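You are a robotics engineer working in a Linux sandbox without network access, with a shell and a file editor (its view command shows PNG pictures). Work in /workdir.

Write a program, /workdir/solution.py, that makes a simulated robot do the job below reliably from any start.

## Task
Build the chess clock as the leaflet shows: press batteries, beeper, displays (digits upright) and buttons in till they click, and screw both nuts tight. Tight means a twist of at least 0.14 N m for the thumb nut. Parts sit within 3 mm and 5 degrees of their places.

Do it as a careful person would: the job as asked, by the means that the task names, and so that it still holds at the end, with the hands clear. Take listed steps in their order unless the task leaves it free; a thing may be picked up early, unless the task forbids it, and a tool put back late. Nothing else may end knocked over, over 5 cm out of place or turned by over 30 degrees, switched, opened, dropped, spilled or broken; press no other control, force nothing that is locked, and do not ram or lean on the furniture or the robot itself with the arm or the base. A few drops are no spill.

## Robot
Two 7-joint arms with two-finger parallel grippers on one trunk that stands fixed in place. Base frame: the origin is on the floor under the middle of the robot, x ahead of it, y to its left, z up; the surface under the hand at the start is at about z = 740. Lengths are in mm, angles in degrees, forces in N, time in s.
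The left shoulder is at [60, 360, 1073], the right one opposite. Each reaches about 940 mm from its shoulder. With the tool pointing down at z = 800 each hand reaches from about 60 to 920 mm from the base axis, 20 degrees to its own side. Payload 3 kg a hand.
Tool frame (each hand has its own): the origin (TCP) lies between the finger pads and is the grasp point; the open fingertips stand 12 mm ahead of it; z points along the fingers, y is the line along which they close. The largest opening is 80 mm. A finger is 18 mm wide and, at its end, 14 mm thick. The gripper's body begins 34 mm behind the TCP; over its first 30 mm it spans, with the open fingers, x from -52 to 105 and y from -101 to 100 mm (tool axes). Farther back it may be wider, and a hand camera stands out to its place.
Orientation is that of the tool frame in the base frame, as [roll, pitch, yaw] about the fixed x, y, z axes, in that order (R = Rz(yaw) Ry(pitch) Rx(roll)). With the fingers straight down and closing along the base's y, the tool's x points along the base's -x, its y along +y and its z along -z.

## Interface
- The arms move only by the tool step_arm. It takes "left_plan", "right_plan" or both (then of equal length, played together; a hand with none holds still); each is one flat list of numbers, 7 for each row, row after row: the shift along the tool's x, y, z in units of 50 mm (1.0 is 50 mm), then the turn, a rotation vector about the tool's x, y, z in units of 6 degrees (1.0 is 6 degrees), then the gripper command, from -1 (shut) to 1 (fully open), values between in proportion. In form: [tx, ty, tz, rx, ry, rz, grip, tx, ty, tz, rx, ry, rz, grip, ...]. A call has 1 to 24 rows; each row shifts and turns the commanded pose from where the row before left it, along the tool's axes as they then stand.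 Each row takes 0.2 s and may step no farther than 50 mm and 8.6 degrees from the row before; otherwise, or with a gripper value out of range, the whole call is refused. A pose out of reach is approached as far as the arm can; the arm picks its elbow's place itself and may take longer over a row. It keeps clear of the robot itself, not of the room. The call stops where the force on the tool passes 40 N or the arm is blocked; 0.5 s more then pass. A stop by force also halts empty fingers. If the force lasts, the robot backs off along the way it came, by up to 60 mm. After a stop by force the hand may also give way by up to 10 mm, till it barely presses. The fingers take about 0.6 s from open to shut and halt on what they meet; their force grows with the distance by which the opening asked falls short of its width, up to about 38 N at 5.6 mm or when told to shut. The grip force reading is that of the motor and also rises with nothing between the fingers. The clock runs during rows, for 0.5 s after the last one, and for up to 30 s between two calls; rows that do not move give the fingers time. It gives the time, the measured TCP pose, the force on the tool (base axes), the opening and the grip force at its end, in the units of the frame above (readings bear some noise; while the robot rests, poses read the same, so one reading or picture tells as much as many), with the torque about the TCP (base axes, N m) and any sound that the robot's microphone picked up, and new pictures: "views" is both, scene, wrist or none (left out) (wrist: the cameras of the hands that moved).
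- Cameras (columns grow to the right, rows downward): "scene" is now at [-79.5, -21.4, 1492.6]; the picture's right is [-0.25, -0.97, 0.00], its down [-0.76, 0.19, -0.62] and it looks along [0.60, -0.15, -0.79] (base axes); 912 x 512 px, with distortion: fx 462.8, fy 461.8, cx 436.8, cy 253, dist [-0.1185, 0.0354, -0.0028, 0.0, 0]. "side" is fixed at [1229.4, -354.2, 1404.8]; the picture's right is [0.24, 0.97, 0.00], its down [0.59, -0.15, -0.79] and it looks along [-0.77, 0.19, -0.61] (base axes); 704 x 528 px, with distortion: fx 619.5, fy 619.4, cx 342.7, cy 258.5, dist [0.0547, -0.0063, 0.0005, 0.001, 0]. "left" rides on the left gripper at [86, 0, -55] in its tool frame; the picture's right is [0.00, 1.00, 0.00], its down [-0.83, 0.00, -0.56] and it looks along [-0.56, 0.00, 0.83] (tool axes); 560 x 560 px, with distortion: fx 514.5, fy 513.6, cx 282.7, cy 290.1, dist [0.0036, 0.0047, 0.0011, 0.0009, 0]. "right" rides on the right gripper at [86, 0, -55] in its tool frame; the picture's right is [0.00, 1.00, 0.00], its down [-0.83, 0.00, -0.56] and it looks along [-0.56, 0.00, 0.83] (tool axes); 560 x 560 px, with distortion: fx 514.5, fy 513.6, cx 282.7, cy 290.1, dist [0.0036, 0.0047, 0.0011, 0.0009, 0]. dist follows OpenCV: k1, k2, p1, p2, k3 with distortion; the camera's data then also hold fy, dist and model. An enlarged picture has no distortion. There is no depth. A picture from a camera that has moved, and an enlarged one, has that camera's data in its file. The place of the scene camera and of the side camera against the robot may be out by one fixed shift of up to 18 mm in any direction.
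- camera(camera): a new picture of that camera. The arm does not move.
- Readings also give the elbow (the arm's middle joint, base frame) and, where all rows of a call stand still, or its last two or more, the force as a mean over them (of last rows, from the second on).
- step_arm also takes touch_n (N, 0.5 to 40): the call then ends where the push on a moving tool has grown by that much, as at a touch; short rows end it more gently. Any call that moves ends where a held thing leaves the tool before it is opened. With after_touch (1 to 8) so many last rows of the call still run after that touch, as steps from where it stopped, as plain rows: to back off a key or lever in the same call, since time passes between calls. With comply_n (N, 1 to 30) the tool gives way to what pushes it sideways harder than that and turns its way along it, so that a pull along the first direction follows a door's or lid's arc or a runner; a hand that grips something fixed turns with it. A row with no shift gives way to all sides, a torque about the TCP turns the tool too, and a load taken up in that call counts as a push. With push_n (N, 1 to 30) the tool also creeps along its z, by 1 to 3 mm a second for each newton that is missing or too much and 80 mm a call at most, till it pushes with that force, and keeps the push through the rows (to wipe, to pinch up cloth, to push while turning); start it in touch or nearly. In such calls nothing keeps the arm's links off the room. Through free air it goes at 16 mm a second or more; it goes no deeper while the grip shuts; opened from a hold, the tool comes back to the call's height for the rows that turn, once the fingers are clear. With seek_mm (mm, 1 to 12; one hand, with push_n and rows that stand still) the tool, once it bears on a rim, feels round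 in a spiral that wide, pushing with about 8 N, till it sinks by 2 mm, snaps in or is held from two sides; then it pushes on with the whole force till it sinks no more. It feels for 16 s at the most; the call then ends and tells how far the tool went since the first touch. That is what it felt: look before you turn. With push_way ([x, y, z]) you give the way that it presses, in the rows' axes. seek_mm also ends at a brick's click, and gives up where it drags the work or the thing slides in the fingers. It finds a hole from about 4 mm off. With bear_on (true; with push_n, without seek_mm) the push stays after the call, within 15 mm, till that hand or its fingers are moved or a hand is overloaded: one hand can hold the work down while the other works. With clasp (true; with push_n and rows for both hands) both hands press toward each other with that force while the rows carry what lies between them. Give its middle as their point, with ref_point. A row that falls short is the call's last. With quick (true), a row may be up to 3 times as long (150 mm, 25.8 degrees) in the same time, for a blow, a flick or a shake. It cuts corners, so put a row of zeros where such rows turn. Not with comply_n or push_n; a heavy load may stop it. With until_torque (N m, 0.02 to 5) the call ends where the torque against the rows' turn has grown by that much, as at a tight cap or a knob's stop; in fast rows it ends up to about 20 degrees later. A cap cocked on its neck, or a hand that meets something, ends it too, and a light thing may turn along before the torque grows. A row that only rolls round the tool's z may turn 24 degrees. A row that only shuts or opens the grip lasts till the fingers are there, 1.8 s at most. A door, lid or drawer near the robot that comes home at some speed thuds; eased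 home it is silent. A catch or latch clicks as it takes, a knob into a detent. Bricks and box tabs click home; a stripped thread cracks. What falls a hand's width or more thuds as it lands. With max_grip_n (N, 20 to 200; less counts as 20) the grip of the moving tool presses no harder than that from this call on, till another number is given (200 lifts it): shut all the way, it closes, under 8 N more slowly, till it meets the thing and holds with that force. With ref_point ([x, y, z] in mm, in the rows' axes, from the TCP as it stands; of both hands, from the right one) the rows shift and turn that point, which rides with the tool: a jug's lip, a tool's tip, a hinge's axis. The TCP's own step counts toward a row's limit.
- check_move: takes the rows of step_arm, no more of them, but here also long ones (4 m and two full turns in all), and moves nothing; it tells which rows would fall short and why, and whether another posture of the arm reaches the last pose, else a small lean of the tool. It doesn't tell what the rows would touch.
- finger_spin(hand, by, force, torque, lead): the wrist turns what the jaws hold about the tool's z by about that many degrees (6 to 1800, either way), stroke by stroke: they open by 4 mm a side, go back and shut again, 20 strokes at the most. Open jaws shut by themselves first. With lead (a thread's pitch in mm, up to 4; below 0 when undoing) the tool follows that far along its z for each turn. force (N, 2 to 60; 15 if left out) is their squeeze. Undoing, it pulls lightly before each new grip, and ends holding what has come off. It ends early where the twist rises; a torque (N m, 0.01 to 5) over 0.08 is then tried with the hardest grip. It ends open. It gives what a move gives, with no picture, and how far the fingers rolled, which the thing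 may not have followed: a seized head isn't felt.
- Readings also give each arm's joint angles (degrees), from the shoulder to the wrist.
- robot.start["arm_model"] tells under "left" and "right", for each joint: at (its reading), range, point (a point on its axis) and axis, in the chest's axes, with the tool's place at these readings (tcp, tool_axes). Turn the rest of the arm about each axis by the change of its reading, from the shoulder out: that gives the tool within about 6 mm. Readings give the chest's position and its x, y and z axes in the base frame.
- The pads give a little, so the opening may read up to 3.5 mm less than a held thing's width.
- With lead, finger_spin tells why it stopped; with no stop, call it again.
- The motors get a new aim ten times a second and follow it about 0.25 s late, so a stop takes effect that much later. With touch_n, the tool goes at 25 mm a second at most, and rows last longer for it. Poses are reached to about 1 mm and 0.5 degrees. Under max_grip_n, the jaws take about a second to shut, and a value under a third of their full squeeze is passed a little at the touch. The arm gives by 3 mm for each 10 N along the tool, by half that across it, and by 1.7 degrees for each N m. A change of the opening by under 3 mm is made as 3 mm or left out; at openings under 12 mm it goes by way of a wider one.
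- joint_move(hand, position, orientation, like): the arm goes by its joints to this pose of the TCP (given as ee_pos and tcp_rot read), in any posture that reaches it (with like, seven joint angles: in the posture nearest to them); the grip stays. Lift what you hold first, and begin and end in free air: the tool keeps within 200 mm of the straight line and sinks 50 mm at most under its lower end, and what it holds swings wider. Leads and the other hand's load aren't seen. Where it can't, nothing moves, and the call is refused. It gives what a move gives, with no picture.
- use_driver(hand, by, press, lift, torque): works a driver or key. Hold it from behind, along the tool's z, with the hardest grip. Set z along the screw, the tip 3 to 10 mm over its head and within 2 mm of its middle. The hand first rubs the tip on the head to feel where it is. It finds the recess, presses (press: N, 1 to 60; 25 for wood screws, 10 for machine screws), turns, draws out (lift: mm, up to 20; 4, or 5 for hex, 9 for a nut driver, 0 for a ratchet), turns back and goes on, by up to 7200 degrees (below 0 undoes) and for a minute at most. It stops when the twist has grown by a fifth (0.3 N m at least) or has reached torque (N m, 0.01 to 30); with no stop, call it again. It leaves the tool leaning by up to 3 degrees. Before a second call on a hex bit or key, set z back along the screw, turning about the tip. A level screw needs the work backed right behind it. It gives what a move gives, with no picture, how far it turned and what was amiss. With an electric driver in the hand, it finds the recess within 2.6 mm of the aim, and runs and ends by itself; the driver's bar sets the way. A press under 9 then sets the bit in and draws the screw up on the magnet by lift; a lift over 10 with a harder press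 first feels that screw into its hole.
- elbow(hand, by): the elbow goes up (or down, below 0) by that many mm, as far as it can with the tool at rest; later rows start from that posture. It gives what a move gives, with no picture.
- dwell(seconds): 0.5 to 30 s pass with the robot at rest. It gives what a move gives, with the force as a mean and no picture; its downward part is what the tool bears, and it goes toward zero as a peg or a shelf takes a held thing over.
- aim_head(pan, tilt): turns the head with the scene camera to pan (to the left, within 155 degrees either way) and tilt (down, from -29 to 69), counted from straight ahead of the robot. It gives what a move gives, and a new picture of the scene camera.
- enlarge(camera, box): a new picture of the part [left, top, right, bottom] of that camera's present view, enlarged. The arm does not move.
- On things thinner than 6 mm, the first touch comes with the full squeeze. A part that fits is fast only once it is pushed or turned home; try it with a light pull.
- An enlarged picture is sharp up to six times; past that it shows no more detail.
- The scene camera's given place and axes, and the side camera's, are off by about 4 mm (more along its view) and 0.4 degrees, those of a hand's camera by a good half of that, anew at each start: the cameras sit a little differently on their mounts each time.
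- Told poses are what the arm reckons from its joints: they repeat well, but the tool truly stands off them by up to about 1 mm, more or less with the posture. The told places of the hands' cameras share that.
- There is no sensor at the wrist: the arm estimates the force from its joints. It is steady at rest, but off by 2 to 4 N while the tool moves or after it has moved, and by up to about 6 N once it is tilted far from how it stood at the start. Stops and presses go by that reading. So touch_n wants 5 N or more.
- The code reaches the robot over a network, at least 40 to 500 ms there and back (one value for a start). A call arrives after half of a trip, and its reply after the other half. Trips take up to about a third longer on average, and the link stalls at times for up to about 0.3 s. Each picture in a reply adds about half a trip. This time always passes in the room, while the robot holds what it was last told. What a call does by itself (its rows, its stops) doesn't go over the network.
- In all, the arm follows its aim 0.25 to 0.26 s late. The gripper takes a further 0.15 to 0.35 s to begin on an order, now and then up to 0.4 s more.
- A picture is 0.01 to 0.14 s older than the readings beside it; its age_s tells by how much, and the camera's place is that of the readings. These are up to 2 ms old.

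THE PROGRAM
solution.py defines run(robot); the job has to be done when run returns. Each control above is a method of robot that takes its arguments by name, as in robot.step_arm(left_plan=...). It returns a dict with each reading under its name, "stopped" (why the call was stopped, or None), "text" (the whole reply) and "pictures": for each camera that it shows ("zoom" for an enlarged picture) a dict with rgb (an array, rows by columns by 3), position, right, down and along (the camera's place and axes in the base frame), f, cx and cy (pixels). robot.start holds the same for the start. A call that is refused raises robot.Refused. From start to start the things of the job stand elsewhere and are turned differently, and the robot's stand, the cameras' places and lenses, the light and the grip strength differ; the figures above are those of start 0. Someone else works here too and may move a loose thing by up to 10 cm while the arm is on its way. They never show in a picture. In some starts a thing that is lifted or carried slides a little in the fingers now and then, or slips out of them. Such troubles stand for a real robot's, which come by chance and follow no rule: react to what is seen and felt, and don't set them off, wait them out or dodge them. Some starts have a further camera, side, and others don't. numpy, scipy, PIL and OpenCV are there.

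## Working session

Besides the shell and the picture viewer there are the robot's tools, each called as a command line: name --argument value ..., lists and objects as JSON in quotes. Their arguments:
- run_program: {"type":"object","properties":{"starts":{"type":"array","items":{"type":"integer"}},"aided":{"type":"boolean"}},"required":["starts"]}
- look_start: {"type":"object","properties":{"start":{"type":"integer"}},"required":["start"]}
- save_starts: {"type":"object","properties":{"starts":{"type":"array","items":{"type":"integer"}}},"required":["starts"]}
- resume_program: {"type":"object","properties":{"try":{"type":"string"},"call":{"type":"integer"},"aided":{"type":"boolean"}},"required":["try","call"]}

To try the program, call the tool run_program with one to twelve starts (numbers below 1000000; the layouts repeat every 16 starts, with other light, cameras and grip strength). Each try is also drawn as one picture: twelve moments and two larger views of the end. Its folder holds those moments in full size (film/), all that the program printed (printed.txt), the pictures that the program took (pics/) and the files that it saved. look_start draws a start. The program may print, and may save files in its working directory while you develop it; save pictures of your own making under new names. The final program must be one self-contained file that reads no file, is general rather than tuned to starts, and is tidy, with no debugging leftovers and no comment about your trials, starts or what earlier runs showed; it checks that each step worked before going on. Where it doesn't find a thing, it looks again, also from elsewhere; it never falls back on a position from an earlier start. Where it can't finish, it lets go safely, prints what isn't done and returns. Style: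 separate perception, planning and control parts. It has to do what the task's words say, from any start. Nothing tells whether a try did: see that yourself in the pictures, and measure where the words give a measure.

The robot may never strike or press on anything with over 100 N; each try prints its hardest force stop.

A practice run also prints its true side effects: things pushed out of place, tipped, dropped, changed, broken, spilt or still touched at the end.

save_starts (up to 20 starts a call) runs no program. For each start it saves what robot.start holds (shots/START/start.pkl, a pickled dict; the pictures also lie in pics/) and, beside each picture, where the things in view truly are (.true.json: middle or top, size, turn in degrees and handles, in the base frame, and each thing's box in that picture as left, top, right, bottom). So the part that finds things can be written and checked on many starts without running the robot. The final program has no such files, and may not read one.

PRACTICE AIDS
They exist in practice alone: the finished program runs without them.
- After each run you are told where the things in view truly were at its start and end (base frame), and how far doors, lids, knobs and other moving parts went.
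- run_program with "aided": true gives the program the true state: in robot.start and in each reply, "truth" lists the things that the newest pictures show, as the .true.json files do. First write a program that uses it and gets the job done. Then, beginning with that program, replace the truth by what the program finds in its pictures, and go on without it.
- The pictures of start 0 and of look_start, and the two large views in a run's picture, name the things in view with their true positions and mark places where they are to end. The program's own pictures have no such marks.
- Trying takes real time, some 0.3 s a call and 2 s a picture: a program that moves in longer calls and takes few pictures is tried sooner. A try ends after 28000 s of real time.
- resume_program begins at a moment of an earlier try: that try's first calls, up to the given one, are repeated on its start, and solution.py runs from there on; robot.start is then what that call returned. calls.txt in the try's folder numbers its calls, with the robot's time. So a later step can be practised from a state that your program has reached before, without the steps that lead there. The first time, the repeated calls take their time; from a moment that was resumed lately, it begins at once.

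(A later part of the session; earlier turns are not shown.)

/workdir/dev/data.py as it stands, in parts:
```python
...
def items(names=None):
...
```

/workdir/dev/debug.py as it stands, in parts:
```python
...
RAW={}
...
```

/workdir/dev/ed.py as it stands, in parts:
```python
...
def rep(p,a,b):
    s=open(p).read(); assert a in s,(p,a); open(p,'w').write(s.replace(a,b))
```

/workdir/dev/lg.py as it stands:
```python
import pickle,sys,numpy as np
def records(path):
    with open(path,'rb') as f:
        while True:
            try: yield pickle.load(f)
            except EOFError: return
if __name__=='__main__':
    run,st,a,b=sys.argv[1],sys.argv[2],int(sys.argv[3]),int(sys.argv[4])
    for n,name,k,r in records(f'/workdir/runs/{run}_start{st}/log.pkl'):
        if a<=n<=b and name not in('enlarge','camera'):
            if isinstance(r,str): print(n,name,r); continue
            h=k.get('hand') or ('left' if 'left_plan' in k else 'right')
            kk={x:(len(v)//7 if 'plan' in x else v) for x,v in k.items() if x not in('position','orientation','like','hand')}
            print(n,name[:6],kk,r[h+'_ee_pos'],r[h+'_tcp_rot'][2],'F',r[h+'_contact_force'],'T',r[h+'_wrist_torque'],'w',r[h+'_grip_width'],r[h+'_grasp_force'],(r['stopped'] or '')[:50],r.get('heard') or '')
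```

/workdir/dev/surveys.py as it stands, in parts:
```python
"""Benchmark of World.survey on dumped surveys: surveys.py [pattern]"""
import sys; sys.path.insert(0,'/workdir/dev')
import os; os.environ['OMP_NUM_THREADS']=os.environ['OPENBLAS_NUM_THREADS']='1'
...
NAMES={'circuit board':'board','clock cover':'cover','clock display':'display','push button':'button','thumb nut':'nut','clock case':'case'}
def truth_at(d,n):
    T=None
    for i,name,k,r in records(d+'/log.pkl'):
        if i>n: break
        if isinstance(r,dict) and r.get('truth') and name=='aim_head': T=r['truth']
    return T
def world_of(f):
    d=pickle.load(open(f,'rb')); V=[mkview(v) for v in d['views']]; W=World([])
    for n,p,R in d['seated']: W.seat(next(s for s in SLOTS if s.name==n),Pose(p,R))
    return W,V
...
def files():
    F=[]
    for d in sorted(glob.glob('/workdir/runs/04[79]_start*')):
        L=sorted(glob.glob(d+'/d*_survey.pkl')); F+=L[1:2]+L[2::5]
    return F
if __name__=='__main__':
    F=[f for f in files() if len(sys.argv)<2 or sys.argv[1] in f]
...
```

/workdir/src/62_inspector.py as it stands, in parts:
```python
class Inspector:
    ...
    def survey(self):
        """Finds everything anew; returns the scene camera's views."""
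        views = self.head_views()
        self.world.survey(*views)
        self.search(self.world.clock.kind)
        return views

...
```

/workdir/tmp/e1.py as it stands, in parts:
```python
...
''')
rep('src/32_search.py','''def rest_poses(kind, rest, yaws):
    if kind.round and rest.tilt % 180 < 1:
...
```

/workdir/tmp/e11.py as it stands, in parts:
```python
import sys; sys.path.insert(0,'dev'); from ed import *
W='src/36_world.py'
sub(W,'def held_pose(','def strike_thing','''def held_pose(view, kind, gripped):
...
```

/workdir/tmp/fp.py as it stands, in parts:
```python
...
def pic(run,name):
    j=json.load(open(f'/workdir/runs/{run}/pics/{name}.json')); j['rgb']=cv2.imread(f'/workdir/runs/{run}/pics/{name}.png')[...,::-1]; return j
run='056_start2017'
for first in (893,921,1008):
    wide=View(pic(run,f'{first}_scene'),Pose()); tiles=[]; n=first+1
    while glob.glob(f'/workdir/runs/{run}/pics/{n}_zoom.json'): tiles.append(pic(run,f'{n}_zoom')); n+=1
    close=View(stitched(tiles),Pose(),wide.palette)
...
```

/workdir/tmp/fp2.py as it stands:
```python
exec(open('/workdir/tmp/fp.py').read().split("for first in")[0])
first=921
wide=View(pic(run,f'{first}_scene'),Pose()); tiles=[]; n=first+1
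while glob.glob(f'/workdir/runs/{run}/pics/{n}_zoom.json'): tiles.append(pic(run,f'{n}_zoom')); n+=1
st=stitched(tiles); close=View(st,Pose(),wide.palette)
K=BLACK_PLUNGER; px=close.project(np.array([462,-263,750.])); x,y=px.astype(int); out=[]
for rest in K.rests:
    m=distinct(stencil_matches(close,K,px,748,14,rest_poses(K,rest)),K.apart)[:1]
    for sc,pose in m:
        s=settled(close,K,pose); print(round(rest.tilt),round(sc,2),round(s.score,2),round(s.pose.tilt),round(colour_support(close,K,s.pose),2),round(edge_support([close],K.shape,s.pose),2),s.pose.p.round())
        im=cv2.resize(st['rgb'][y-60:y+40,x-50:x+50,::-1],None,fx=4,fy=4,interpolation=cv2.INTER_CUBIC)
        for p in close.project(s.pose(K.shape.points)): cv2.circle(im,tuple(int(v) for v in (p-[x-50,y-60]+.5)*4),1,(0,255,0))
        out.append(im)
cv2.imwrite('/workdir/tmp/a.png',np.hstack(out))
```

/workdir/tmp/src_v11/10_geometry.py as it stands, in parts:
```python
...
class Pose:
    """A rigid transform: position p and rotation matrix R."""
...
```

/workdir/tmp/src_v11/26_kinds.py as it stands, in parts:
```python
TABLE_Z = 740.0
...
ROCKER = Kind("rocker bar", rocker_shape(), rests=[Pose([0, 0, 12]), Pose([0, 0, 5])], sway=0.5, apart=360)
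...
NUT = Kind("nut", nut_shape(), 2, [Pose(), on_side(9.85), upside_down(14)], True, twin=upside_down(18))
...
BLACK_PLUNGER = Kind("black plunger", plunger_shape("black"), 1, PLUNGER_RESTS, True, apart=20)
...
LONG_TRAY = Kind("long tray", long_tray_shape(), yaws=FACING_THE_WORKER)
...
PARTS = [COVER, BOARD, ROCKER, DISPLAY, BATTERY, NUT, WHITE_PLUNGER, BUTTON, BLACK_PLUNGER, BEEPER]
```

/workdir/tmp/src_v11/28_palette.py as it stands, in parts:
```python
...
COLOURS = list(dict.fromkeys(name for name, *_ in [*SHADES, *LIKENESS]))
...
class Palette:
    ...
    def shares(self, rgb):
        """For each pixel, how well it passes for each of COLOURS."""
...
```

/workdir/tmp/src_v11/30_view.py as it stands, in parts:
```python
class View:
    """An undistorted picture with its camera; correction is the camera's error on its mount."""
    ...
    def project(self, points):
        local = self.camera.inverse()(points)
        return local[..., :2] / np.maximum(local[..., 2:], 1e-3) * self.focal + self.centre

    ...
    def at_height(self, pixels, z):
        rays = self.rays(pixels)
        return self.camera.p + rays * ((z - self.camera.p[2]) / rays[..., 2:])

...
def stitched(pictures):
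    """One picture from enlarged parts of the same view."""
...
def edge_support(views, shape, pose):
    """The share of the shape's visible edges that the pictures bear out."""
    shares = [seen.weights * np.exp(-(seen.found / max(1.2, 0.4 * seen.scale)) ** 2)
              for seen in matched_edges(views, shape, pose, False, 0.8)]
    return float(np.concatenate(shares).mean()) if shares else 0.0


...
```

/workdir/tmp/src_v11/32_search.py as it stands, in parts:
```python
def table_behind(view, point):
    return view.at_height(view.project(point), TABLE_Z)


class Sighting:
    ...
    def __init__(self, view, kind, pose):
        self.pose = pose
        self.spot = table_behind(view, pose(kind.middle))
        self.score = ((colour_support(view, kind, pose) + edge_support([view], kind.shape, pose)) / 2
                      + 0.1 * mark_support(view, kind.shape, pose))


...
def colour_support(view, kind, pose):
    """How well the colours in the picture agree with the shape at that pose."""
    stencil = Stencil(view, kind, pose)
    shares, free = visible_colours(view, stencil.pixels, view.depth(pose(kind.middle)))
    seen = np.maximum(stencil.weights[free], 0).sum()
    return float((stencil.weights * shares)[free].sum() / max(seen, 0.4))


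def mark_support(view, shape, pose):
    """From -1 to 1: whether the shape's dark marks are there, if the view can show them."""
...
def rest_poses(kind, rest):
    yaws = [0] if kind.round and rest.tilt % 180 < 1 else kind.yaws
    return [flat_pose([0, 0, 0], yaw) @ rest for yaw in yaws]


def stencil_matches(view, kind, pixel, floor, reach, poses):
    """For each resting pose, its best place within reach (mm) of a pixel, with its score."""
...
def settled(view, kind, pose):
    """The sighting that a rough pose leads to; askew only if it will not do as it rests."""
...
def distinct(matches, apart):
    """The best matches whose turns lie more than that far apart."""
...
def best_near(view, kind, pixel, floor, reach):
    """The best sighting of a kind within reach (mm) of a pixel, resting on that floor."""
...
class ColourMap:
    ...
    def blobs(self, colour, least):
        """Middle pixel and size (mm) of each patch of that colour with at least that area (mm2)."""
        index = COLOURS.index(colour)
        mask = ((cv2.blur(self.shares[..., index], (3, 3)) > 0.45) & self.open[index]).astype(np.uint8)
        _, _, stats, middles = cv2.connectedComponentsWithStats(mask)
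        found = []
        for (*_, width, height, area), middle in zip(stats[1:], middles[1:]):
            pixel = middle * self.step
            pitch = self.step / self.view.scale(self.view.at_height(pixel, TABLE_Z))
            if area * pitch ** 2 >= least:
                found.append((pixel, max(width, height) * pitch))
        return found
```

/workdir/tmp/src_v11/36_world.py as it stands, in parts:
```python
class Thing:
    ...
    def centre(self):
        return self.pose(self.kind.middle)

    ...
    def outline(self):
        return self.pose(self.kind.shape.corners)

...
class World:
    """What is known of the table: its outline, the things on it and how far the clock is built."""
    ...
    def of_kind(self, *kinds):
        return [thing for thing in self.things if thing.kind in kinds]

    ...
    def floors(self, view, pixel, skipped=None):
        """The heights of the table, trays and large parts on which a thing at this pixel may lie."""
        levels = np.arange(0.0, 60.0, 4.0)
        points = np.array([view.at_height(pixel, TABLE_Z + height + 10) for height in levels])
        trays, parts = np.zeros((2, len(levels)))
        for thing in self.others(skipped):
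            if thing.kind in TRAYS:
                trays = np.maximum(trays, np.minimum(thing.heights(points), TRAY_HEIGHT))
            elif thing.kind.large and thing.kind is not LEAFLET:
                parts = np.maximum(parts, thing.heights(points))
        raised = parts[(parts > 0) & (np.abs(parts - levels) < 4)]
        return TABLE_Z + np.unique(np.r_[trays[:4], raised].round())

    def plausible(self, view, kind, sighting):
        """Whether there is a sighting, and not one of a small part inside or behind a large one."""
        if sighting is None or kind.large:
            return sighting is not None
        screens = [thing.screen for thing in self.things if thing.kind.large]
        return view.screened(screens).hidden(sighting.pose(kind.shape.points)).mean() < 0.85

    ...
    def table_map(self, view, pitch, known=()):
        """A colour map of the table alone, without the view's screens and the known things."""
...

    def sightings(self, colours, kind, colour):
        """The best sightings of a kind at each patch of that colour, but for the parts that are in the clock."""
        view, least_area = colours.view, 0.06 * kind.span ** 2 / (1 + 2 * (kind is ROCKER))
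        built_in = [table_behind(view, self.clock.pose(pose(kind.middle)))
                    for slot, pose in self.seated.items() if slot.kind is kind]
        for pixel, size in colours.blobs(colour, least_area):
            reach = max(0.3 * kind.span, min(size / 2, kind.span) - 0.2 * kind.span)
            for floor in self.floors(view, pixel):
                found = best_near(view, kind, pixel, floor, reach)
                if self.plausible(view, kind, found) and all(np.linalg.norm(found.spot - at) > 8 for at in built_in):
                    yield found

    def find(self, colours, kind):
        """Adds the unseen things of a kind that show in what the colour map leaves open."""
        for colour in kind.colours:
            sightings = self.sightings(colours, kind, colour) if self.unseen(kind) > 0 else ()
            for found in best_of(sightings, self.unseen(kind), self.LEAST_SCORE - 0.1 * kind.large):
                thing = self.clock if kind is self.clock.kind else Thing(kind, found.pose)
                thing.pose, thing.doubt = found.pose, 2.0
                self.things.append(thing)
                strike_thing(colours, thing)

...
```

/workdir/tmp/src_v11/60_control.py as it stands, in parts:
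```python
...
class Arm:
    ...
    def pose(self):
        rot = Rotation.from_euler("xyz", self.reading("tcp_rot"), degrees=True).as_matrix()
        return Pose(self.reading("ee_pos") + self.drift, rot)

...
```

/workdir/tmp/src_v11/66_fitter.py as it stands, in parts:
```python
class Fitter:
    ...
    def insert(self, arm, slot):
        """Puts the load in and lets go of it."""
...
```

```bash
cd /workdir && cat > tmp/es.py <<'E'
import sys; sys.argv=sys.argv[:1]; sys.path.insert(0,'/workdir/dev')
from surveys import *
def two(f):
    n=int(os.path.basename(f)[1:5]); T=truth_at(os.path.dirname(f),n); W,V=world_of(f)
    RAW['survey'](W,*V); out=[]
    for x in W.things:
        if x.kind in PARTS and not x.kind.large:
            ok=any(NAMES.get(t['name'],t['name'])==x.kind.name and np.linalg.norm(np.array(t['centre'])[:2]-x.centre[:2])<25 for t in T) or x.kind is NUT
            out.append((x.kind.name,ok,round(edge_support([V[1]],x.kind.shape,x.pose),2),round(colour_support(V[1],x.kind,x.pose),2),round(x.pose.tilt),f[14:]))
    return out
if __name__=='__main__':
    F=[]
    for d in sorted(glob.glob('/workdir/runs/05[47]_start*')):
        L=sorted(glob.glob(d+'/d*_survey.pkl')); F+=L[1:2]+L[2::3]
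    with mp.Pool(2) as p: R=sum(p.map(two,F),[])
    print(len(F),len(R))
    for k in sorted({r[0] for r in R}):
        e=np.array([r[2] for r in R if r[0]==k and r[1]]); print(k,len(e),np.percentile(e,[0,2,10,50]).round(2))
    for r in R:
        if not r[1] or r[2]<0.33: print(r)
E
timeout 560 python tmp/es.py
```

```text
(no output)
```

```bash
cd /workdir && sed -i 's/F+=L\[1:2\]+L\[2::3\]/F+=L[1:2]/' tmp/es.py && (time timeout 560 python tmp/es.py)
```

```text
24 334
battery 48 [0.63 0.71 0.75 0.79]
beeper 24 [0.79 0.8  0.82 0.87]
black plunger 23 [0.7  0.7  0.74 0.79]
button 96 [0.43 0.46 0.5  0.62]
display 48 [0.51 0.51 0.65 0.7 ]
nut 47 [0.77 0.78 0.82 0.86]
rocker bar 24 [0.79 0.81 0.85 0.87]
white plunger 24 [0.78 0.79 0.8  0.85]
real	5m5.684s
user	9m46.233s
sys	0m6.300s
```

```bash
cd /workdir && python tmp/fp2.py; cat > tmp/fp3.py <<'E'
import sys; sys.argv=sys.argv[:1]; sys.path.insert(0,'/workdir/dev')
from surveys import *
out=[]
for n in ('0039','0940','0968'):
    W,V=world_of(f'/workdir/runs/057_start164/d{n}_survey.pkl'); close=V[1]
    KK=BLACK_PLUNGER; px=close.project(np.array([426,-258,755.])); x,y=px.astype(int); row=[]
    for rest in KK.rests:
        m=distinct(stencil_matches(close,KK,px,740,14,rest_poses(KK,rest)),KK.apart)[:1]
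        for sc,pose in m:
            s=settled(close,KK,pose); print(n,round(rest.tilt),round(sc,2),round(s.score,2),round(s.pose.tilt),round(colour_support(close,KK,s.pose),2),round(edge_support([close],KK.shape,s.pose),2),s.pose.p.round())
            im=cv2.resize(close.rgb[y-60:y+40,x-50:x+50,::-1],None,fx=3,fy=3,interpolation=cv2.INTER_CUBIC)
            for p in close.project(s.pose(KK.shape.points)): cv2.circle(im,tuple(int(v) for v in (p-[x-50,y-60]+.5)*3),1,(0,255,0))
            row.append(im)
    out.append(np.hstack(row))
cv2.imwrite('/workdir/tmp/b.png',np.vstack(out))
E
python tmp/fp3.py
```

```text
0 0.49 0.34 0 0.46 0.21 [ 439. -253.  748.]
74 0.57 0.4 74 0.56 0.23 [ 432. -242.  752.]
90 0.57 0.36 90 0.55 0.17 [ 482. -242.  759.]
180 0.57 0.37 176 0.49 0.35 [ 464. -263.  785.]
0039 0 0.75 0.75 0 0.76 0.75 [ 426. -258.  740.]
0039 74 0.83 0.52 74 0.82 0.22 [ 435. -294.  744.]
0039 90 0.84 0.56 90 0.85 0.27 [ 442. -294.  751.]
0039 180 0.77 0.63 180 0.79 0.47 [ 441. -266.  777.]
0940 0 0.75 0.76 0 0.77 0.74 [ 426. -258.  740.]
0940 74 0.84 0.55 74 0.84 0.26 [ 437. -294.  744.]
0940 90 0.84 0.6 90 0.8 0.39 [ 410. -256.  751.]
0940 180 0.77 0.63 180 0.8 0.47 [ 441. -266.  777.]
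0968 0 0.75 0.75 0 0.76 0.74 [ 426. -258.  740.]
0968 74 0.83 0.53 74 0.83 0.24 [ 436. -294.  744.]
0968 90 0.83 0.58 90 0.8 0.36 [ 410. -257.  751.]
0968 180 0.77 0.63 180 0.79 0.47 [ 441. -267.  777.]
```

```bash
cd /workdir && cat > tmp/fp4.py <<'E'
import sys; sys.argv=sys.argv[:1]; sys.path.insert(0,'/workdir/dev')
from surveys import *
W,V=world_of(f'/workdir/runs/057_start164/d0039_survey.pkl'); close=V[1]
RAW['survey'](W,*V); print([(t.kind.name,t.centre.round().tolist()) for t in W.things]); print(W.outline.round().tolist())
colours=W.table_map(close,1.3,W.things); KK=BLACK_PLUNGER
for p,s in colours.blobs('black',10):
    print(close.at_height(p,TABLE_Z+10).round(),round(s),W.floors(close,p),0.06*KK.span**2)
for s in W.sightings(colours,KK,'black'): print(s.pose,s.score)
i=COLOURS.index('black'); px=close.project(np.array([426,-258,755.])); x,y=px.astype(int)
m=np.dstack([colours.shares[...,i]*255,colours.open[i]*100,colours.open[i]*0]).astype('u1'); m=cv2.resize(m,tuple(close.size))
a=cv2.resize(np.hstack([close.rgb[y-120:y+80,x-120:x+120,::-1],m[y-120:y+80,x-120:x+120]]),None,fx=3,fy=3)
cv2.imwrite('/workdir/tmp/a.png',a)
E
python tmp/fp4.py
```

```text
[('leaflet', [916.0, 39.0, 872.0]), ('square tray', [565.0, 213.0, 748.0]), ('long tray', [535.0, -291.0, 749.0]), ('case', [610.0, -31.0, 765.0]), ('cover', [790.0, -339.0, 754.0]), ('board', [601.0, 169.0, 760.0]), ('rocker bar', [573.0, -231.0, 759.0]), ('display', [433.0, 202.0, 746.0]), ('display', [698.0, 3.0, 747.0]), ('battery', [499.0, 58.0, 747.0]), ('battery', [760.0, 168.0, 747.0]), ('nut', [448.0, -439.0, 747.0]), ('nut', [466.0, -98.0, 747.0]), ('white plunger', [480.0, -50.0, 759.0]), ('button', [548.0, -137.0, 746.0]), ('button', [690.0, -480.0, 746.0]), ('button', [761.0, -63.0, 746.0]), ('button',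 [541.0, -289.0, 754.0]), ('beeper', [516.0, -91.0, 748.0])]
[[1114.0, -375.0], [1114.0, -249.0], [1110.0, 532.0], [1110.0, 587.0], [1106.0, 612.0], [1100.0, 615.0], [1024.0, 616.0], [872.0, 617.0], [572.0, 618.0], [440.0, 618.0], [420.0, 617.0], [417.0, 616.0], [414.0, 615.0], [412.0, 614.0], [408.0, 610.0], [408.0, 608.0], [402.0, 554.0], [397.0, 375.0], [399.0, -540.0], [401.0, -639.0], [402.0, -659.0], [407.0, -671.0], [410.0, -673.0], [417.0, -677.0], [423.0, -678.0], [434.0, -678.0], [455.0, -679.0], [491.0, -679.0], [786.0, -680.0], [1095.0, -681.0], [1102.0, -680.0], [1111.0, -671.0], [1112.0, -667.0], [1112.0, -662.0], [1114.0, -646.0], [1114.0, -642.0], [1114.0, -575.0]]
[1063. -371.  750.] 465 [740.] 140.22000000000003
[738. 581. 750.] 529 [740.] 140.22000000000003
[ 679. -465.  750.] 7 [740.] 140.22000000000003
[693.  37. 750.] 7 [740.] 140.22000000000003
[602.  61. 750.] 70 [740.] 140.22000000000003
[ 472. -213.  750.] 170 [747. 748.] 140.22000000000003
[593. -39. 750.] 5 [740. 746.] 140.22000000000003
[552. -95. 750.] 7 [740.] 140.22000000000003
[ 538. -126.  750.] 12 [740.] 140.22000000000003
[ 454. -321.  750.] 7 [740.] 140.22000000000003
[ 454. -306.  750.] 5 [740.] 140.22000000000003
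[452. -86. 750.] 9 [740.] 140.22000000000003
[ 418. -252.  750.] 5 [740.] 140.22000000000003
[451. 114. 750.] 6 [740.] 140.22000000000003
[452. 148. 750.] 10 [740.] 140.22000000000003
[451. 130. 750.] 13 [740.] 140.22000000000003
[455. 220. 750.] 51 [740.] 140.22000000000003
[453. 167. 750.] 19 [740.] 140.22000000000003
[455. 259. 750.] 8 [740.] 140.22000000000003
[ 398. -165.  750.] 224 [740.] 140.22000000000003
[456. 294. 750.] 8 [740.] 140.22000000000003
[456. 275. 750.] 8 [740.] 140.22000000000003
[399. 481. 750.] 121 [740.] 140.22000000000003
[400. 553. 750.] 11 [740.] 140.22000000000003
at [1024.4 -357.5  740. ], turned 0.0, tilted 0.0 0.27147772723252483
at [695.8 588.8 743.8], turned 99.9, tilted 74.0 0.3221421789631763
at [625.2  30.7 744. ], turned 101.9, tilted 86.1 0.39107648811064677
at [ 447.1 -235.1  750.8], turned -119.5, tilted 74.0 0.41684764030954247
at [ 431.6 -230.1  759. ], turned 94.6, tilted 90.0 0.42129127397348465
at [ 361.5 -162.1  744.7], turned -5.6, tilted 58.7 0.4662430385839008
at [416.6 485.4 743.8], turned 167.5, tilted 74.0 0.2716352994587361
```

View /workdir/tmp/a.png

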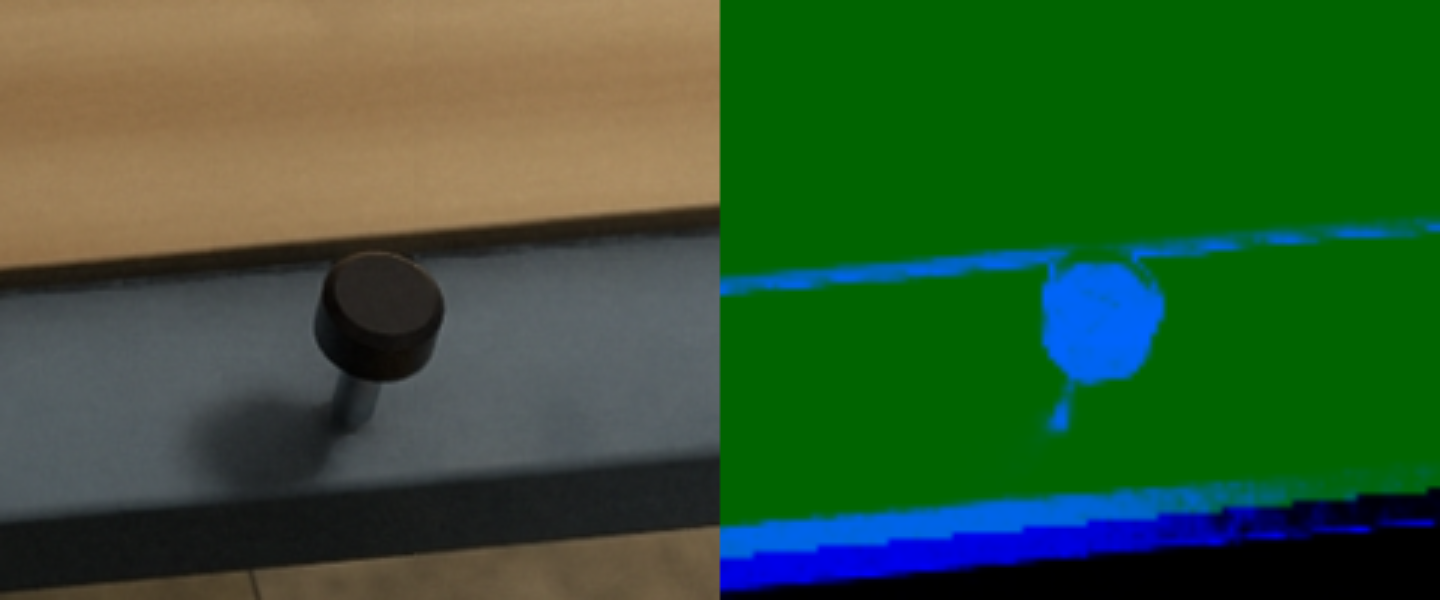

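```bash
cd /workdir && cat src/26_kinds.py | sed -n 1,61p; grep -n '"black"' src/*.py
```

```text
TABLE_Z = 740.0
TRAY_HEIGHT = 8.0


class Kind:
    """A sort of thing: its shape, how many there are, and how it comes to rest."""

    def __init__(self, name, shape, count=1, rests=None, round_=False, sway=0.2, twin=None, face=None,
                 yaws=range(0, 360, 12), apart=150):
        self.name, self.shape, self.count = name, shape, count
        self.round = round_                 # the same at every turn about its z
        self.sway = sway                    # how far it may be tilted on a tray's ridges
        self.twin = twin                    # the turn after which it looks nearly the same
        self.colours = [colour for colour in (face, shape.colour) if colour]
        self.yaws = yaws                    # the turns at which it is looked for
        self.apart = apart                  # how far apart the turns lie between which only its edges decide
        self.rests = rests or [Pose()]      # on a level surface at z = 0; the first is the usual
        low, high = shape.bounds
        self.middle, self.span = (low + high) / 2, float(np.linalg.norm(high - low))
        self.large = self.span > 150

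    def rolled(self, pose, down=-Z_AXIS):
        """The same pose; a round thing has its x down in it where it lies, and along x where it stands."""
        if not self.round:
            return pose
        towards = down if abs(pose.R[:, 2] @ down) < 0.7 else X_AXIS
        return Pose(pose.p, pose.R @ turn([0, 0, heading(towards @ pose.R)]))


def on_side(height, tip=90.0):
    """A round thing that lies with its origin at that height."""
    return Pose([0, 0, height], turn([0, tip, 0]))


def upside_down(height):
    return on_side(height, 180)


CASE = Kind("case", case_shape())
COVER = Kind("cover", cover_shape(), sway=1.0)
BOARD = Kind("board", board_shape(), sway=8.0)
ROCKER = Kind("rocker bar", rocker_shape(), rests=[Pose([0, 0, 12]), Pose([0, 0, 5])], sway=0.5, apart=360)
ON_EDGE = [Pose([0, 0, 12], turn([roll, 0, 0])) for roll in (-90, 90)]
DISPLAY = Kind("display", display_shape(), 2, [Pose(), upside_down(14), *ON_EDGE], sway=8.0,
               twin=flat_pose([0, 0, 0], 180), face="glass")
BATTERY = Kind("battery", battery_shape(), 2, [on_side(7.25)], True, 6.0, apart=360)
NUT = Kind("nut", nut_shape(), 2, [Pose(), on_side(9.85), upside_down(14)], True, twin=upside_down(18))
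BUTTON = Kind("button", button_shape(), 4, [on_side(6.5), Pose(), upside_down(22)], True, 1.0, upside_down(22))
PLUNGER_RESTS = [Pose(), on_side(3.8, 74), on_side(11), upside_down(37)]
WHITE_PLUNGER = Kind("white plunger", plunger_shape("white"), 1, PLUNGER_RESTS, True, apart=20)
BLACK_PLUNGER = Kind("black plunger", plunger_shape("black"), 1, PLUNGER_RESTS, True, apart=20)
BEEPER = Kind("beeper", beeper_shape(), 1, [Pose(), on_side(8), upside_down(15)], True, twin=upside_down(15))
FACING_THE_WORKER = range(-132, -47, 6)
SQUARE_TRAY = Kind("square tray", square_tray_shape(), yaws=FACING_THE_WORKER)
LONG_TRAY = Kind("long tray", long_tray_shape(), yaws=FACING_THE_WORKER)
LEAFLET = Kind("leaflet", leaflet_shape(), rests=[Pose([0, 0, 3], turn([60, 0, 0]))], yaws=FACING_THE_WORKER)

TRAYS = [SQUARE_TRAY, LONG_TRAY]
PARTS = [COVER, BOARD, ROCKER, DISPLAY, BATTERY, NUT, WHITE_PLUNGER, BUTTON, BLACK_PLUNGER, BEEPER]


src/25_parts.py:22:            shape.box(side * x, -14, 5.7, 20, 6, 7, "black")
src/25_parts.py:24:                shape.block(side * x, y, 5.7, 2.8, 6, 15.6, "black")
src/25_parts.py:37:    for side, colour in ((-1, "white"), (1, "black")):
src/25_parts.py:50:    shape.block(0, 12, 15.9, 24.1, 2, 14, "black", 0.5)
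src/25_parts.py:57:            shape.block(side * 42 + end * 30.3, 12, 2, 28.6, 2, 5, "black")
src/25_parts.py:59:                shape.block(side * 42 + end * 20.8, y, 18, 2, 2, 5, "black")
src/25_parts.py:65:    shape = Shape("black", 1.5)
src/25_parts.py:86:    shape = Shape("black", 1.0)
src/25_parts.py:172:    shape = Shape("black", 2.5)
src/25_parts.py:182:    shape = Shape("black", 10.0)
src/26_kinds.py:51:BLACK_PLUNGER = Kind("black plunger", plunger_shape("black"), 1, PLUNGER_RESTS, True, apart=20)
src/28_palette.py:20:    ("black", 0.45, (0.167, -0.111, -0.90), (0.028, 0.024, 0.30)),
src/28_palette.py:21:    ("black", 0.21, (0.262, -0.268, -1.37), (0.127, 0.118, 0.37)),
src/28_palette.py:22:    ("black", 0.33, (0.016, -0.002, -1.57), (0.048, 0.037, 0.30)),
src/28_palette.py:39:    ("paper", "white"): 1.0, ("paper", "cream"): 1.0, ("paper", "wood"): 0.7, ("paper", "black"): 0.7,
src/28_palette.py:50:    return "black", "any", "other"
```

```bash
cd /workdir && cp -r src tmp/src_v12 && sed -n 165,193p src/25_parts.py && python - <<'E'
import sys; sys.path.insert(0,'dev')
from ed import *
rep('src/32_search.py',"""        _, _, stats, middles = cv2.connectedComponentsWithStats(mask)
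""","""        if colour == "black":               # the thin shadows along edges would join a thing to its neighbours
            mask = cv2.morphologyEx(mask, cv2.MORPH_OPEN, np.ones((3, 3), np.uint8))
        _, _, stats, middles = cv2.connectedComponentsWithStats(mask)
""")
rep('src/32_search.py',"""        self.score = ((colour_support(view, kind, pose) + edge_support([view], kind.shape, pose)) / 2
                      + 0.1 * mark_support(view, kind.shape, pose))
""","""        self.edges = edge_support([view], kind.shape, pose)
        self.score = (colour_support(view, kind, pose) + self.edges) / 2 + 0.1 * mark_support(view, kind.shape, pose)
""")
rep('src/36_world.py',"""                found = best_near(view, kind, pixel, floor, reach)
                if self.plausible(view, kind, found) and all(np.linalg.norm(found.spot - at) > 8 for at in built_in):
                    yield found
""","""                found = best_near(view, kind, pixel, floor, reach)
                if not self.plausible(view, kind, found) or any(np.linalg.norm(found.spot - at) < 8 for at in built_in):
                    continue
                if kind.large or colour != "black" or found.edges > 0.3:        # shadows are black, too
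                    yield found
""")
E
dev/mk.sh dev/debug.py tmp/first.py; python tmp/fp4.py | head -40; cat dev/replay.py | head -20
```

```text
FINGERTIP = 12.0


@functools.cache
def fingers_shape(opening):
    """The two fingers in the tool frame."""
    shape = Shape("black", 2.5)
    for side in (-1, 1):
        for width, inner, outer, low, high in ((18, 0, 14, -6, FINGERTIP), (20, 5, 20, -15, -6), (22, 7, 25, -34, -15)):
            shape.block(0, side * (opening + inner + outer) / 2, width, outer - inner, low, high)
    return shape


@functools.cache
def hand_shape(opening):
    """The fingers with the gripper's body, its camera and the wrist."""
    shape = Shape("black", 10.0)
    shape.include(fingers_shape(opening), Pose())
    shape.block(0, 0, 46, 202, -44, -34)
    shape.block(0, 0, 62, 202, -112, -44)
    shape.block(-40, 0, 24, 40, -86, -45)
    shape.block(93, 0, 32, 30, -88, -52)
    shape.block(55, 0, 60, 12, -102, -70)
    shape.block(0, 0, 96, 184, -150, -112)
    shape.lathe(0, 0, [(65, -270), (65, -150)], [0, 1])
    return shape


[('leaflet', [916.0, 39.0, 872.0]), ('square tray', [565.0, 213.0, 748.0]), ('long tray', [535.0, -291.0, 749.0]), ('case', [610.0, -31.0, 765.0]), ('cover', [790.0, -339.0, 754.0]), ('board', [601.0, 169.0, 760.0]), ('rocker bar', [573.0, -231.0, 759.0]), ('display', [433.0, 202.0, 746.0]), ('display', [698.0, 3.0, 747.0]), ('battery', [499.0, 58.0, 747.0]), ('battery', [760.0, 168.0, 747.0]), ('nut', [448.0, -439.0, 747.0]), ('nut', [466.0, -98.0, 747.0]), ('white plunger', [480.0, -50.0, 759.0]), ('button', [548.0, -137.0, 746.0]), ('button', [690.0, -480.0, 746.0]), ('button', [761.0, -63.0, 746.0]), ('button', [541.0, -289.0, 754.0]), ('black plunger', [426.0, -258.0, 758.0]), ('beeper', [516.0, -91.0, 748.0])]
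[[1114.0, -375.0], [1114.0, -249.0], [1110.0, 532.0], [1110.0, 587.0], [1106.0, 612.0], [1100.0, 615.0], [1024.0, 616.0], [872.0, 617.0], [572.0, 618.0], [440.0, 618.0], [420.0, 617.0], [417.0, 616.0], [414.0, 615.0], [412.0, 614.0], [408.0, 610.0], [408.0, 608.0], [402.0, 554.0], [397.0, 375.0], [399.0, -540.0], [401.0, -639.0], [402.0, -659.0], [407.0, -671.0], [410.0, -673.0], [417.0, -677.0], [423.0, -678.0], [434.0, -678.0], [455.0, -679.0], [491.0, -679.0], [786.0, -680.0], [1095.0, -681.0], [1102.0, -680.0], [1111.0, -671.0], [1112.0, -667.0], [1112.0, -662.0], [1114.0, -646.0], [1114.0, -642.0], [1114.0, -575.0]]
[1063. -371.  750.] 463 [740.] 140.22000000000003
[1099.  317.  750.] 34 [740.] 140.22000000000003
[1099.  349.  750.] 23 [740.] 140.22000000000003
[1099.  407.  750.] 12 [740.] 140.22000000000003
[1099.  461.  750.] 11 [740.] 140.22000000000003
[1099.  436.  750.] 11 [740.] 140.22000000000003
[1099.  511.  750.] 16 [740.] 140.22000000000003
[1099.  487.  750.] 14 [740.] 140.22000000000003
[1098.  563.  750.] 12 [740.] 140.22000000000003
[1098.  537.  750.] 14 [740.] 140.22000000000003
[1098.  585.  750.] 5 [740.] 140.22000000000003
[1042.  608.  750.] 5 [740.] 140.22000000000003
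[1031.  608.  750.] 5 [740.] 140.22000000000003
[641. 610. 750.] 439 [740.] 140.22000000000003
[602.  61. 750.] 67 [740.] 140.22000000000003
[ 520. -152.  750.] 113 [740.] 140.22000000000003
[ 454. -252.  750.] 6 [740.] 140.22000000000003
[ 454. -227.  750.] 4 [740.] 140.22000000000003
[ 454. -240.  750.] 5 [740.] 140.22000000000003
[ 454. -212.  750.] 4 [740.] 140.22000000000003
[ 454. -185.  750.] 4 [740.] 140.22000000000003
[455. 220. 750.] 7 [740.] 140.22000000000003
[ 398. -167.  750.] 212 [740.] 140.22000000000003
[399. 477. 750.] 85 [740.] 140.22000000000003
[397. 433. 750.] 7 [740.] 140.22000000000003
at [625.3  30.6 744. ], turned 103.0, tilted 86.4 0.3910528666102384
at [ 361.5 -165.3  744.7], turned -5.6, tilted 58.7 0.468432417656801
"""python dev/replay.py RUN [extra files]: runs src+extras offline against the logged replies (cwd tmp/rp)."""
import sys,os,glob,pickle,cv2,shutil
def records(run):
    with open(f'{run}/log.pkl','rb') as f:
        while True:
            try: yield pickle.load(f)
            except EOFError: return
class End(BaseException): pass
class Fake:
    class Refused(Exception): pass
    def __init__(s,run,first=0):
        s.run=run; s.L=list(records(run)); s.i=0; s.files=dict(zip([n for n,_,_,r in s.L if not isinstance(r,str) and r['pictures']],sorted({int(os.path.basename(f).split('_')[0]) for f in glob.glob(run+'/pics/*.png')}))); s.start=s.fill(s.L[0]); s.i=first
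        if first: s.start={**s.start,**{k:v for k,v in s.L[first][3].items() if k!='pictures'}}
    def fill(s,rec):
        n,_,_,r=rec
        if isinstance(r,str): raise s.Refused(r)
        for c,p in r['pictures'].items(): p['rgb']=cv2.imread(f'{s.run}/pics/{s.files[n]:03d}_{c}.png')[...,::-1]
        return r
    def __getattr__(s,name):
        def call(**k):
```

```bash
cd /workdir && python - <<'E'
import sys; sys.path.insert(0,'dev')
from ed import *
s=open('src/36_world.py').read()
a=s.index("    def sightings(self, colours, kind, colour):"); b=s.index("    def find(self, colours, kind):")
s=s[:a]+'''    def loose(self, view, kind, sighting):
        """Whether a sighting lies on the table and is not one of a part that is in the clock."""
        built_in = [table_behind(view, self.clock.pose(pose(kind.middle)))
                    for slot, pose in self.seated.items() if slot.kind is kind]
        on_table = cv2.pointPolygonTest(self.outline, sighting.pose(kind.middle)[:2].tolist(), False) > 0
        return on_table and all(np.linalg.norm(sighting.spot - spot) > 8 for spot in built_in)

    def sightings(self, colours, kind, colour):
        """The best sightings of a loose thing of a kind at each patch of that colour."""
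        view, least_area = colours.view, 0.06 * kind.span ** 2 / (1 + 2 * (kind is ROCKER))
        least_edges = 0.3 if colour == "black" else 0       # shadows are black, too
        for pixel, size in colours.blobs(colour, least_area):
            reach = max(0.3 * kind.span, min(size / 2, kind.span) - 0.2 * kind.span)
            for floor in self.floors(view, pixel):
                found = best_near(view, kind, pixel, floor, reach)
                if self.plausible(view, kind, found) and found.edges >= least_edges and self.loose(view, kind, found):
                    yield found

'''+s[b:]
open('src/36_world.py','w').write(s)
E
grep -n "Shape(" src/25_parts.py; awk 'length>120{print FILENAME": "FNR}' src/*.py; dev/mk.sh dev/debug.py tmp/first.py; python tmp/fp.py 2>&1 | cut -c1-400
```

```text
3:    shape = Shape("red", 2.5)
31:    shape = Shape("red", 2.5)
47:    shape = Shape("green", 2.0)
65:    shape = Shape("black", 1.5)
76:    shape = Shape("orange", 1.2)
86:    shape = Shape("black", 1.0)
98:    shape = Shape("cream", 0.8)
108:    shape = Shape("brass", 1.0)
116:    shape = Shape(colour, 1.0)
124:    shape = Shape("white", 2.0)
135:    shape = Shape("wood", 4.0)
147:    shape = Shape("wood", 4.0)
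159:    shape = Shape("paper", 8.0)
172:    shape = Shape("black", 2.5)
182:    shape = Shape("black", 10.0)
893 [('leaflet', [834.0, 61.0, 873.0]), ('square tray', [602.0, 256.0, 749.0]), ('long tray', [510.0, -297.0, 749.0]), ('clock', [555.0, -39.0, 777.0])]
 blobs [([1083.0, -561.0, 750.0], 256), ([1082.0, -303.0, 750.0], 196), ([1087.0, 387.0, 750.0], 45), ([986.0, 621.0, 750.0], 85), ([588.0, 620.0, 750.0], 404), ([538.0, 17.0, 750.0], 125), ([494.0, -154.0, 750.0], 115), ([462.0, -263.0, 750.0], 21), ([369.0, -199.0, 750.0], 141)] 140.22000000000003
   [1083. -561.  750.] 256 740.0 (0.48, 180, 0.3, 0.77)
   [1082. -303.  750.] 196 740.0 (0.22, 0, 0.37, 0.07)
   [1087.  387.  750.] 45 740.0 (0.21, 74, 0.29, 0.18)
   [1088.  432.  750.] 7 740.0 (0.16, 0, 0.17, 0.15)
   [1087.  419.  750.] 12 740.0 (0.17, 0, 0.19, 0.15)
   [1087.  559.  750.] 15 740.0 (0.17, 0, 0.18, 0.15)
   [1087.  532.  750.] 17 740.0 (0.17, 0, 0.18, 0.16)
   [1084.  612.  750.] 8 740.0 (0.28, 0, 0.47, 0.1)
   [986. 621. 750.] 85 740.0 (0.29, 74, 0.58, 0.07)
   [588. 620. 750.] 404 740.0 (0.29, 74, 0.59, 0.05)
   [829. 299. 750.] 7 740.0 (0.36, 90, 0.64, 0.19)
   [538.  17. 750.] 125 740.0 (0.4, 92, 0.69, 0.33)
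   [ 494. -154.  750.] 115 740.0 (0.16, 74, 0.23, 0.14)
   [ 462. -263.  750.] 21 748.0 (0.46, 90, 0.53, 0.51)
   [ 369. -199.  750.] 141 740.0 (0.37, 60, 0.52, 0.38)
   [ 369. -124.  750.] 3 740.0 (0.34, 60, 0.44, 0.41)
   [370. 453. 750.] 3 740.0 (0.26, 74, 0.54, 0.05)
921 [('leaflet', [834.0, 61.0, 873.0]), ('square tray', [602.0, 256.0, 749.0]), ('long tray', [510.0, -297.0, 749.0]), ('clock', [555.0, -39.0, 777.0])]
 blobs [([1083.0, -564.0, 750.0], 251), ([1082.0, -303.0, 750.0], 196), ([1088.0, 390.0, 750.0], 50), ([641.0, 620.0, 750.0], 472), ([539.0, 17.0, 750.0], 125), ([495.0, -154.0, 750.0], 117), ([462.0, -262.0, 750.0], 21), ([369.0, -185.0, 750.0], 108)] 140.22000000000003
   [1083. -564.  750.] 251 740.0 (0.47, 180, 0.3, 0.77)
   [1082. -303.  750.] 196 740.0 (0.22, 0, 0.37, 0.07)
   [1088.  390.  750.] 50 740.0 (0.2, 90, 0.31, 0.21)
   [1088.  426.  750.] 19 740.0 (0.16, 0, 0.18, 0.15)
   [1087.  560.  750.] 17 740.0 (0.17, 0, 0.18, 0.16)
   [1087.  532.  750.] 20 740.0 (0.16, 0, 0.17, 0.15)
   [1087.  588.  750.] 5 740.0 (0.28, 90, 0.46, 0.22)
   [1084.  612.  750.] 8 740.0 (0.3, 90, 0.51, 0.2)
   [641. 620. 750.] 472 740.0 (0.31, 0, 0.56, 0.05)
   [825. 298. 750.] 12 740.0 (0.36, 90, 0.65, 0.19)
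   [539.  17. 750.] 125 740.0 (0.42, 90, 0.73, 0.24)
   [ 495. -154.  750.] 117 740.0 (0.16, 74, 0.25, 0.14)
   [ 462. -262.  750.] 21 748.0 (0.46, 90, 0.53, 0.5)
   [ 369. -263.  750.] 21 740.0 (0.31, 60, 0.39, 0.4)
   [ 369. -185.  750.] 108 740.0 (0.39, 60, 0.53, 0.4)
1008 [('leaflet', [834.0, 61.0, 873.0]), ('square tray', [602.0, 256.0, 749.0]), ('long tray', [510.0, -297.0, 749.0]), ('clock', [555.0, -39.0, 777.0])]
 blobs [([1083.0, -562.0, 750.0], 253), ([1082.0, -302.0, 750.0], 196), ([1087.0, 385.0, 750.0], 41), ([635.0, 620.0, 750.0], 488), ([538.0, 17.0, 750.0], 125), ([493.0, -154.0, 750.0], 113), ([462.0, -263.0, 750.0], 21), ([370.0, -194.0, 750.0], 120)] 140.22000000000003
   [1083. -562.  750.] 253 740.0 (0.48, 180, 0.3, 0.78)
   [1082. -302.  750.] 196 740.0 (0.22, 0, 0.37, 0.07)
   [1087.  385.  750.] 41 740.0 (0.21, 74, 0.33, 0.15)
   [1087.  447.  750.] 5 740.0 (0.16, 0, 0.17, 0.16)
   [1088.  428.  750.] 9 740.0 (0.16, 0, 0.18, 0.15)
   [1087.  418.  750.] 9 740.0 (0.18, 0, 0.2, 0.16)
   [1087.  556.  750.] 14 740.0 (0.17, 0, 0.19, 0.15)
   [1087.  530.  750.] 14 740.0 (0.17, 0, 0.18, 0.15)
   [1084.  611.  750.] 7 740.0 (0.29, 0, 0.48, 0.1)
   [635. 620. 750.] 488 740.0 (0.3, 0, 0.55, 0.06)
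   [538.  17. 750.] 125 740.0 (0.43, 91, 0.7, 0.38)
   [ 493. -154.  750.] 113 740.0 (0.16, 74, 0.24, 0.15)
   [ 462. -263.  750.] 21 748.0 (0.46, 90, 0.53, 0.51)
   [ 370. -263.  750.] 16 740.0 (0.35, 60, 0.45, 0.41)
   [ 370. -194.  750.] 120 740.0 (0.36, 60, 0.49, 0.39)
[[1104.0, -613.0], [1104.0, -542.0], [1103.0, -272.0], [1099.0, 476.0], [1098.0, 594.0], [1095.0, 623.0], [1082.0, 626.0], [1051.0, 628.0], [831.0, 628.0], [482.0, 627.0], [389.0, 626.0], [386.0, 625.0], [384.0, 624.0], [380.0, 618.0], [380.0, 611.0], [379.0, 601.0], [369.0, 385.0], [371.0, -541.0], [373.0, -666.0], [378.0, -677.0], [381.0, -682.0], [384.0, -683.0], [390.0, -687.0], [400.0, -687.0
```

```bash
cd /workdir && sed -i 's/np.r_\[trays\[:4\], raised\]/np.r_[trays[:7], raised]/' src/36_world.py && python tmp/fp.py 2>&1 | grep -E "^(893|921|1008|913)|462\." | cut -c1-300
```

```text
893 [('leaflet', [834.0, 61.0, 873.0]), ('square tray', [602.0, 256.0, 749.0]), ('long tray', [510.0, -297.0, 749.0]), ('clock', [555.0, -39.0, 777.0])]
 blobs [([1083.0, -561.0, 750.0], 256), ([1082.0, -303.0, 750.0], 196), ([1087.0, 387.0, 750.0], 45), ([986.0, 621.0, 750.0], 85), ([588.0, 620.0, 750.0], 404), ([538.0, 17.0, 750.0], 125), ([494.0, -154.0, 750.0], 115), ([462.0, -263.0, 750.0], 21), ([369.0, -199.0, 750.0], 141)] 140.22000000000003
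   [ 462. -263.  750.] 21 748.0 (0.46, 90, 0.53, 0.51)
921 [('leaflet', [834.0, 61.0, 873.0]), ('square tray', [602.0, 256.0, 749.0]), ('long tray', [510.0, -297.0, 749.0]), ('clock', [555.0, -39.0, 777.0])]
 blobs [([1083.0, -564.0, 750.0], 251), ([1082.0, -303.0, 750.0], 196), ([1088.0, 390.0, 750.0], 50), ([641.0, 620.0, 750.0], 472), ([539.0, 17.0, 750.0], 125), ([495.0, -154.0, 750.0], 117), ([462.0, -262.0, 750.0], 21), ([369.0, -185.0, 750.0], 108)] 140.22000000000003
   [ 462. -262.  750.] 21 748.0 (0.46, 90, 0.53, 0.5)
1008 [('leaflet', [834.0, 61.0, 873.0]), ('square tray', [602.0, 256.0, 749.0]), ('long tray', [510.0, -297.0, 749.0]), ('clock', [555.0, -39.0, 777.0])]
 blobs [([1083.0, -562.0, 750.0], 253), ([1082.0, -302.0, 750.0], 196), ([1087.0, 385.0, 750.0], 41), ([635.0, 620.0, 750.0], 488), ([538.0, 17.0, 750.0], 125), ([493.0, -154.0, 750.0], 113), ([462.0, -263.0, 750.0], 21), ([370.0, -194.0, 750.0], 120)] 140.22000000000003
   [ 462. -263.  750.] 21 748.0 (0.46, 90, 0.53, 0.51)
```

```bash
cd /workdir && cat > tmp/fp5.py <<'E'
exec(open('/workdir/tmp/fp.py').read().split("for first in")[0])
first=921
wide=View(pic(run,f'{first}_scene'),Pose()); tiles=[]; n=first+1
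while glob.glob(f'/workdir/runs/{run}/pics/{n}_zoom.json'): tiles.append(pic(run,f'{n}_zoom')); n+=1
st=stitched(tiles); close=View(st,Pose(),wide.palette)
K=BLACK_PLUNGER; px=close.project(np.array([462,-263,750.])); x,y=px.astype(int); out=[]
for fl in (740,748):
  row=[]
  for rest in K.rests:
    m=distinct(stencil_matches(close,K,px,fl,14,rest_poses(K,rest)),K.apart)[:1]
    for sc,pose in m:
        s=settled(close,K,pose); print(fl,round(rest.tilt),round(sc,2),round(s.score,2),round(s.pose.tilt),round(colour_support(close,K,s.pose),2),round(edge_support([close],K.shape,s.pose),2),s.pose.p.round())
        im=cv2.resize(st['rgb'][y-40:y+60,x-50:x+50,::-1],None,fx=3,fy=3,interpolation=cv2.INTER_CUBIC)
        row.append(im.copy())
        for p in close.project(s.pose(K.shape.points)): cv2.circle(row[-1],tuple(int(v) for v in (p-[x-50,y-40]+.5)*3),1,(0,255,0))
  out.append(np.hstack([np.clip(im*1.6,0,255).astype('u1')]+row))
cv2.imwrite('/workdir/tmp/a.png',np.vstack(out))
W=World([]); W.survey(wide,close); T=W.of_kind(LONG_TRAY)[0]; print(T.pose.p,T.pose.yaw,LONG_TRAY.shape.bounds)
E
python tmp/fp5.py; grep -i "black" runs/056_start2017/*.txt | head -5 | cut -c1-400
```

```text
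740 0 0.5 0.35 0 0.46 0.23 [ 445. -255.  740.]
740 74 0.58 0.4 74 0.56 0.25 [ 439. -244.  744.]
740 90 0.58 0.36 90 0.57 0.16 [ 488. -245.  751.]
740 180 0.58 0.47 177 0.57 0.48 [ 467. -265.  778.]
748 0 0.49 0.34 0 0.46 0.21 [ 439. -253.  748.]
748 74 0.57 0.4 74 0.56 0.23 [ 432. -242.  752.]
748 90 0.57 0.36 90 0.55 0.17 [ 482. -242.  759.]
748 180 0.57 0.37 176 0.49 0.35 [ 464. -263.  785.]
[ 509.53545832 -297.44127269  740.08532024] -90.12468636992531 (array([-135.,  -75.,    0.]), array([135.  ,  75.  ,  18.05]))
runs/056_start2017/printed.txt:Setback: the black plunger is not where it was.
runs/056_start2017/printed.txt:Setback: the black plunger is not where it was.
runs/056_start2017/printed.txt:Setback: the black plunger is not where it was.
runs/056_start2017/printed.txt:Setback: the black plunger is not where it was.
```

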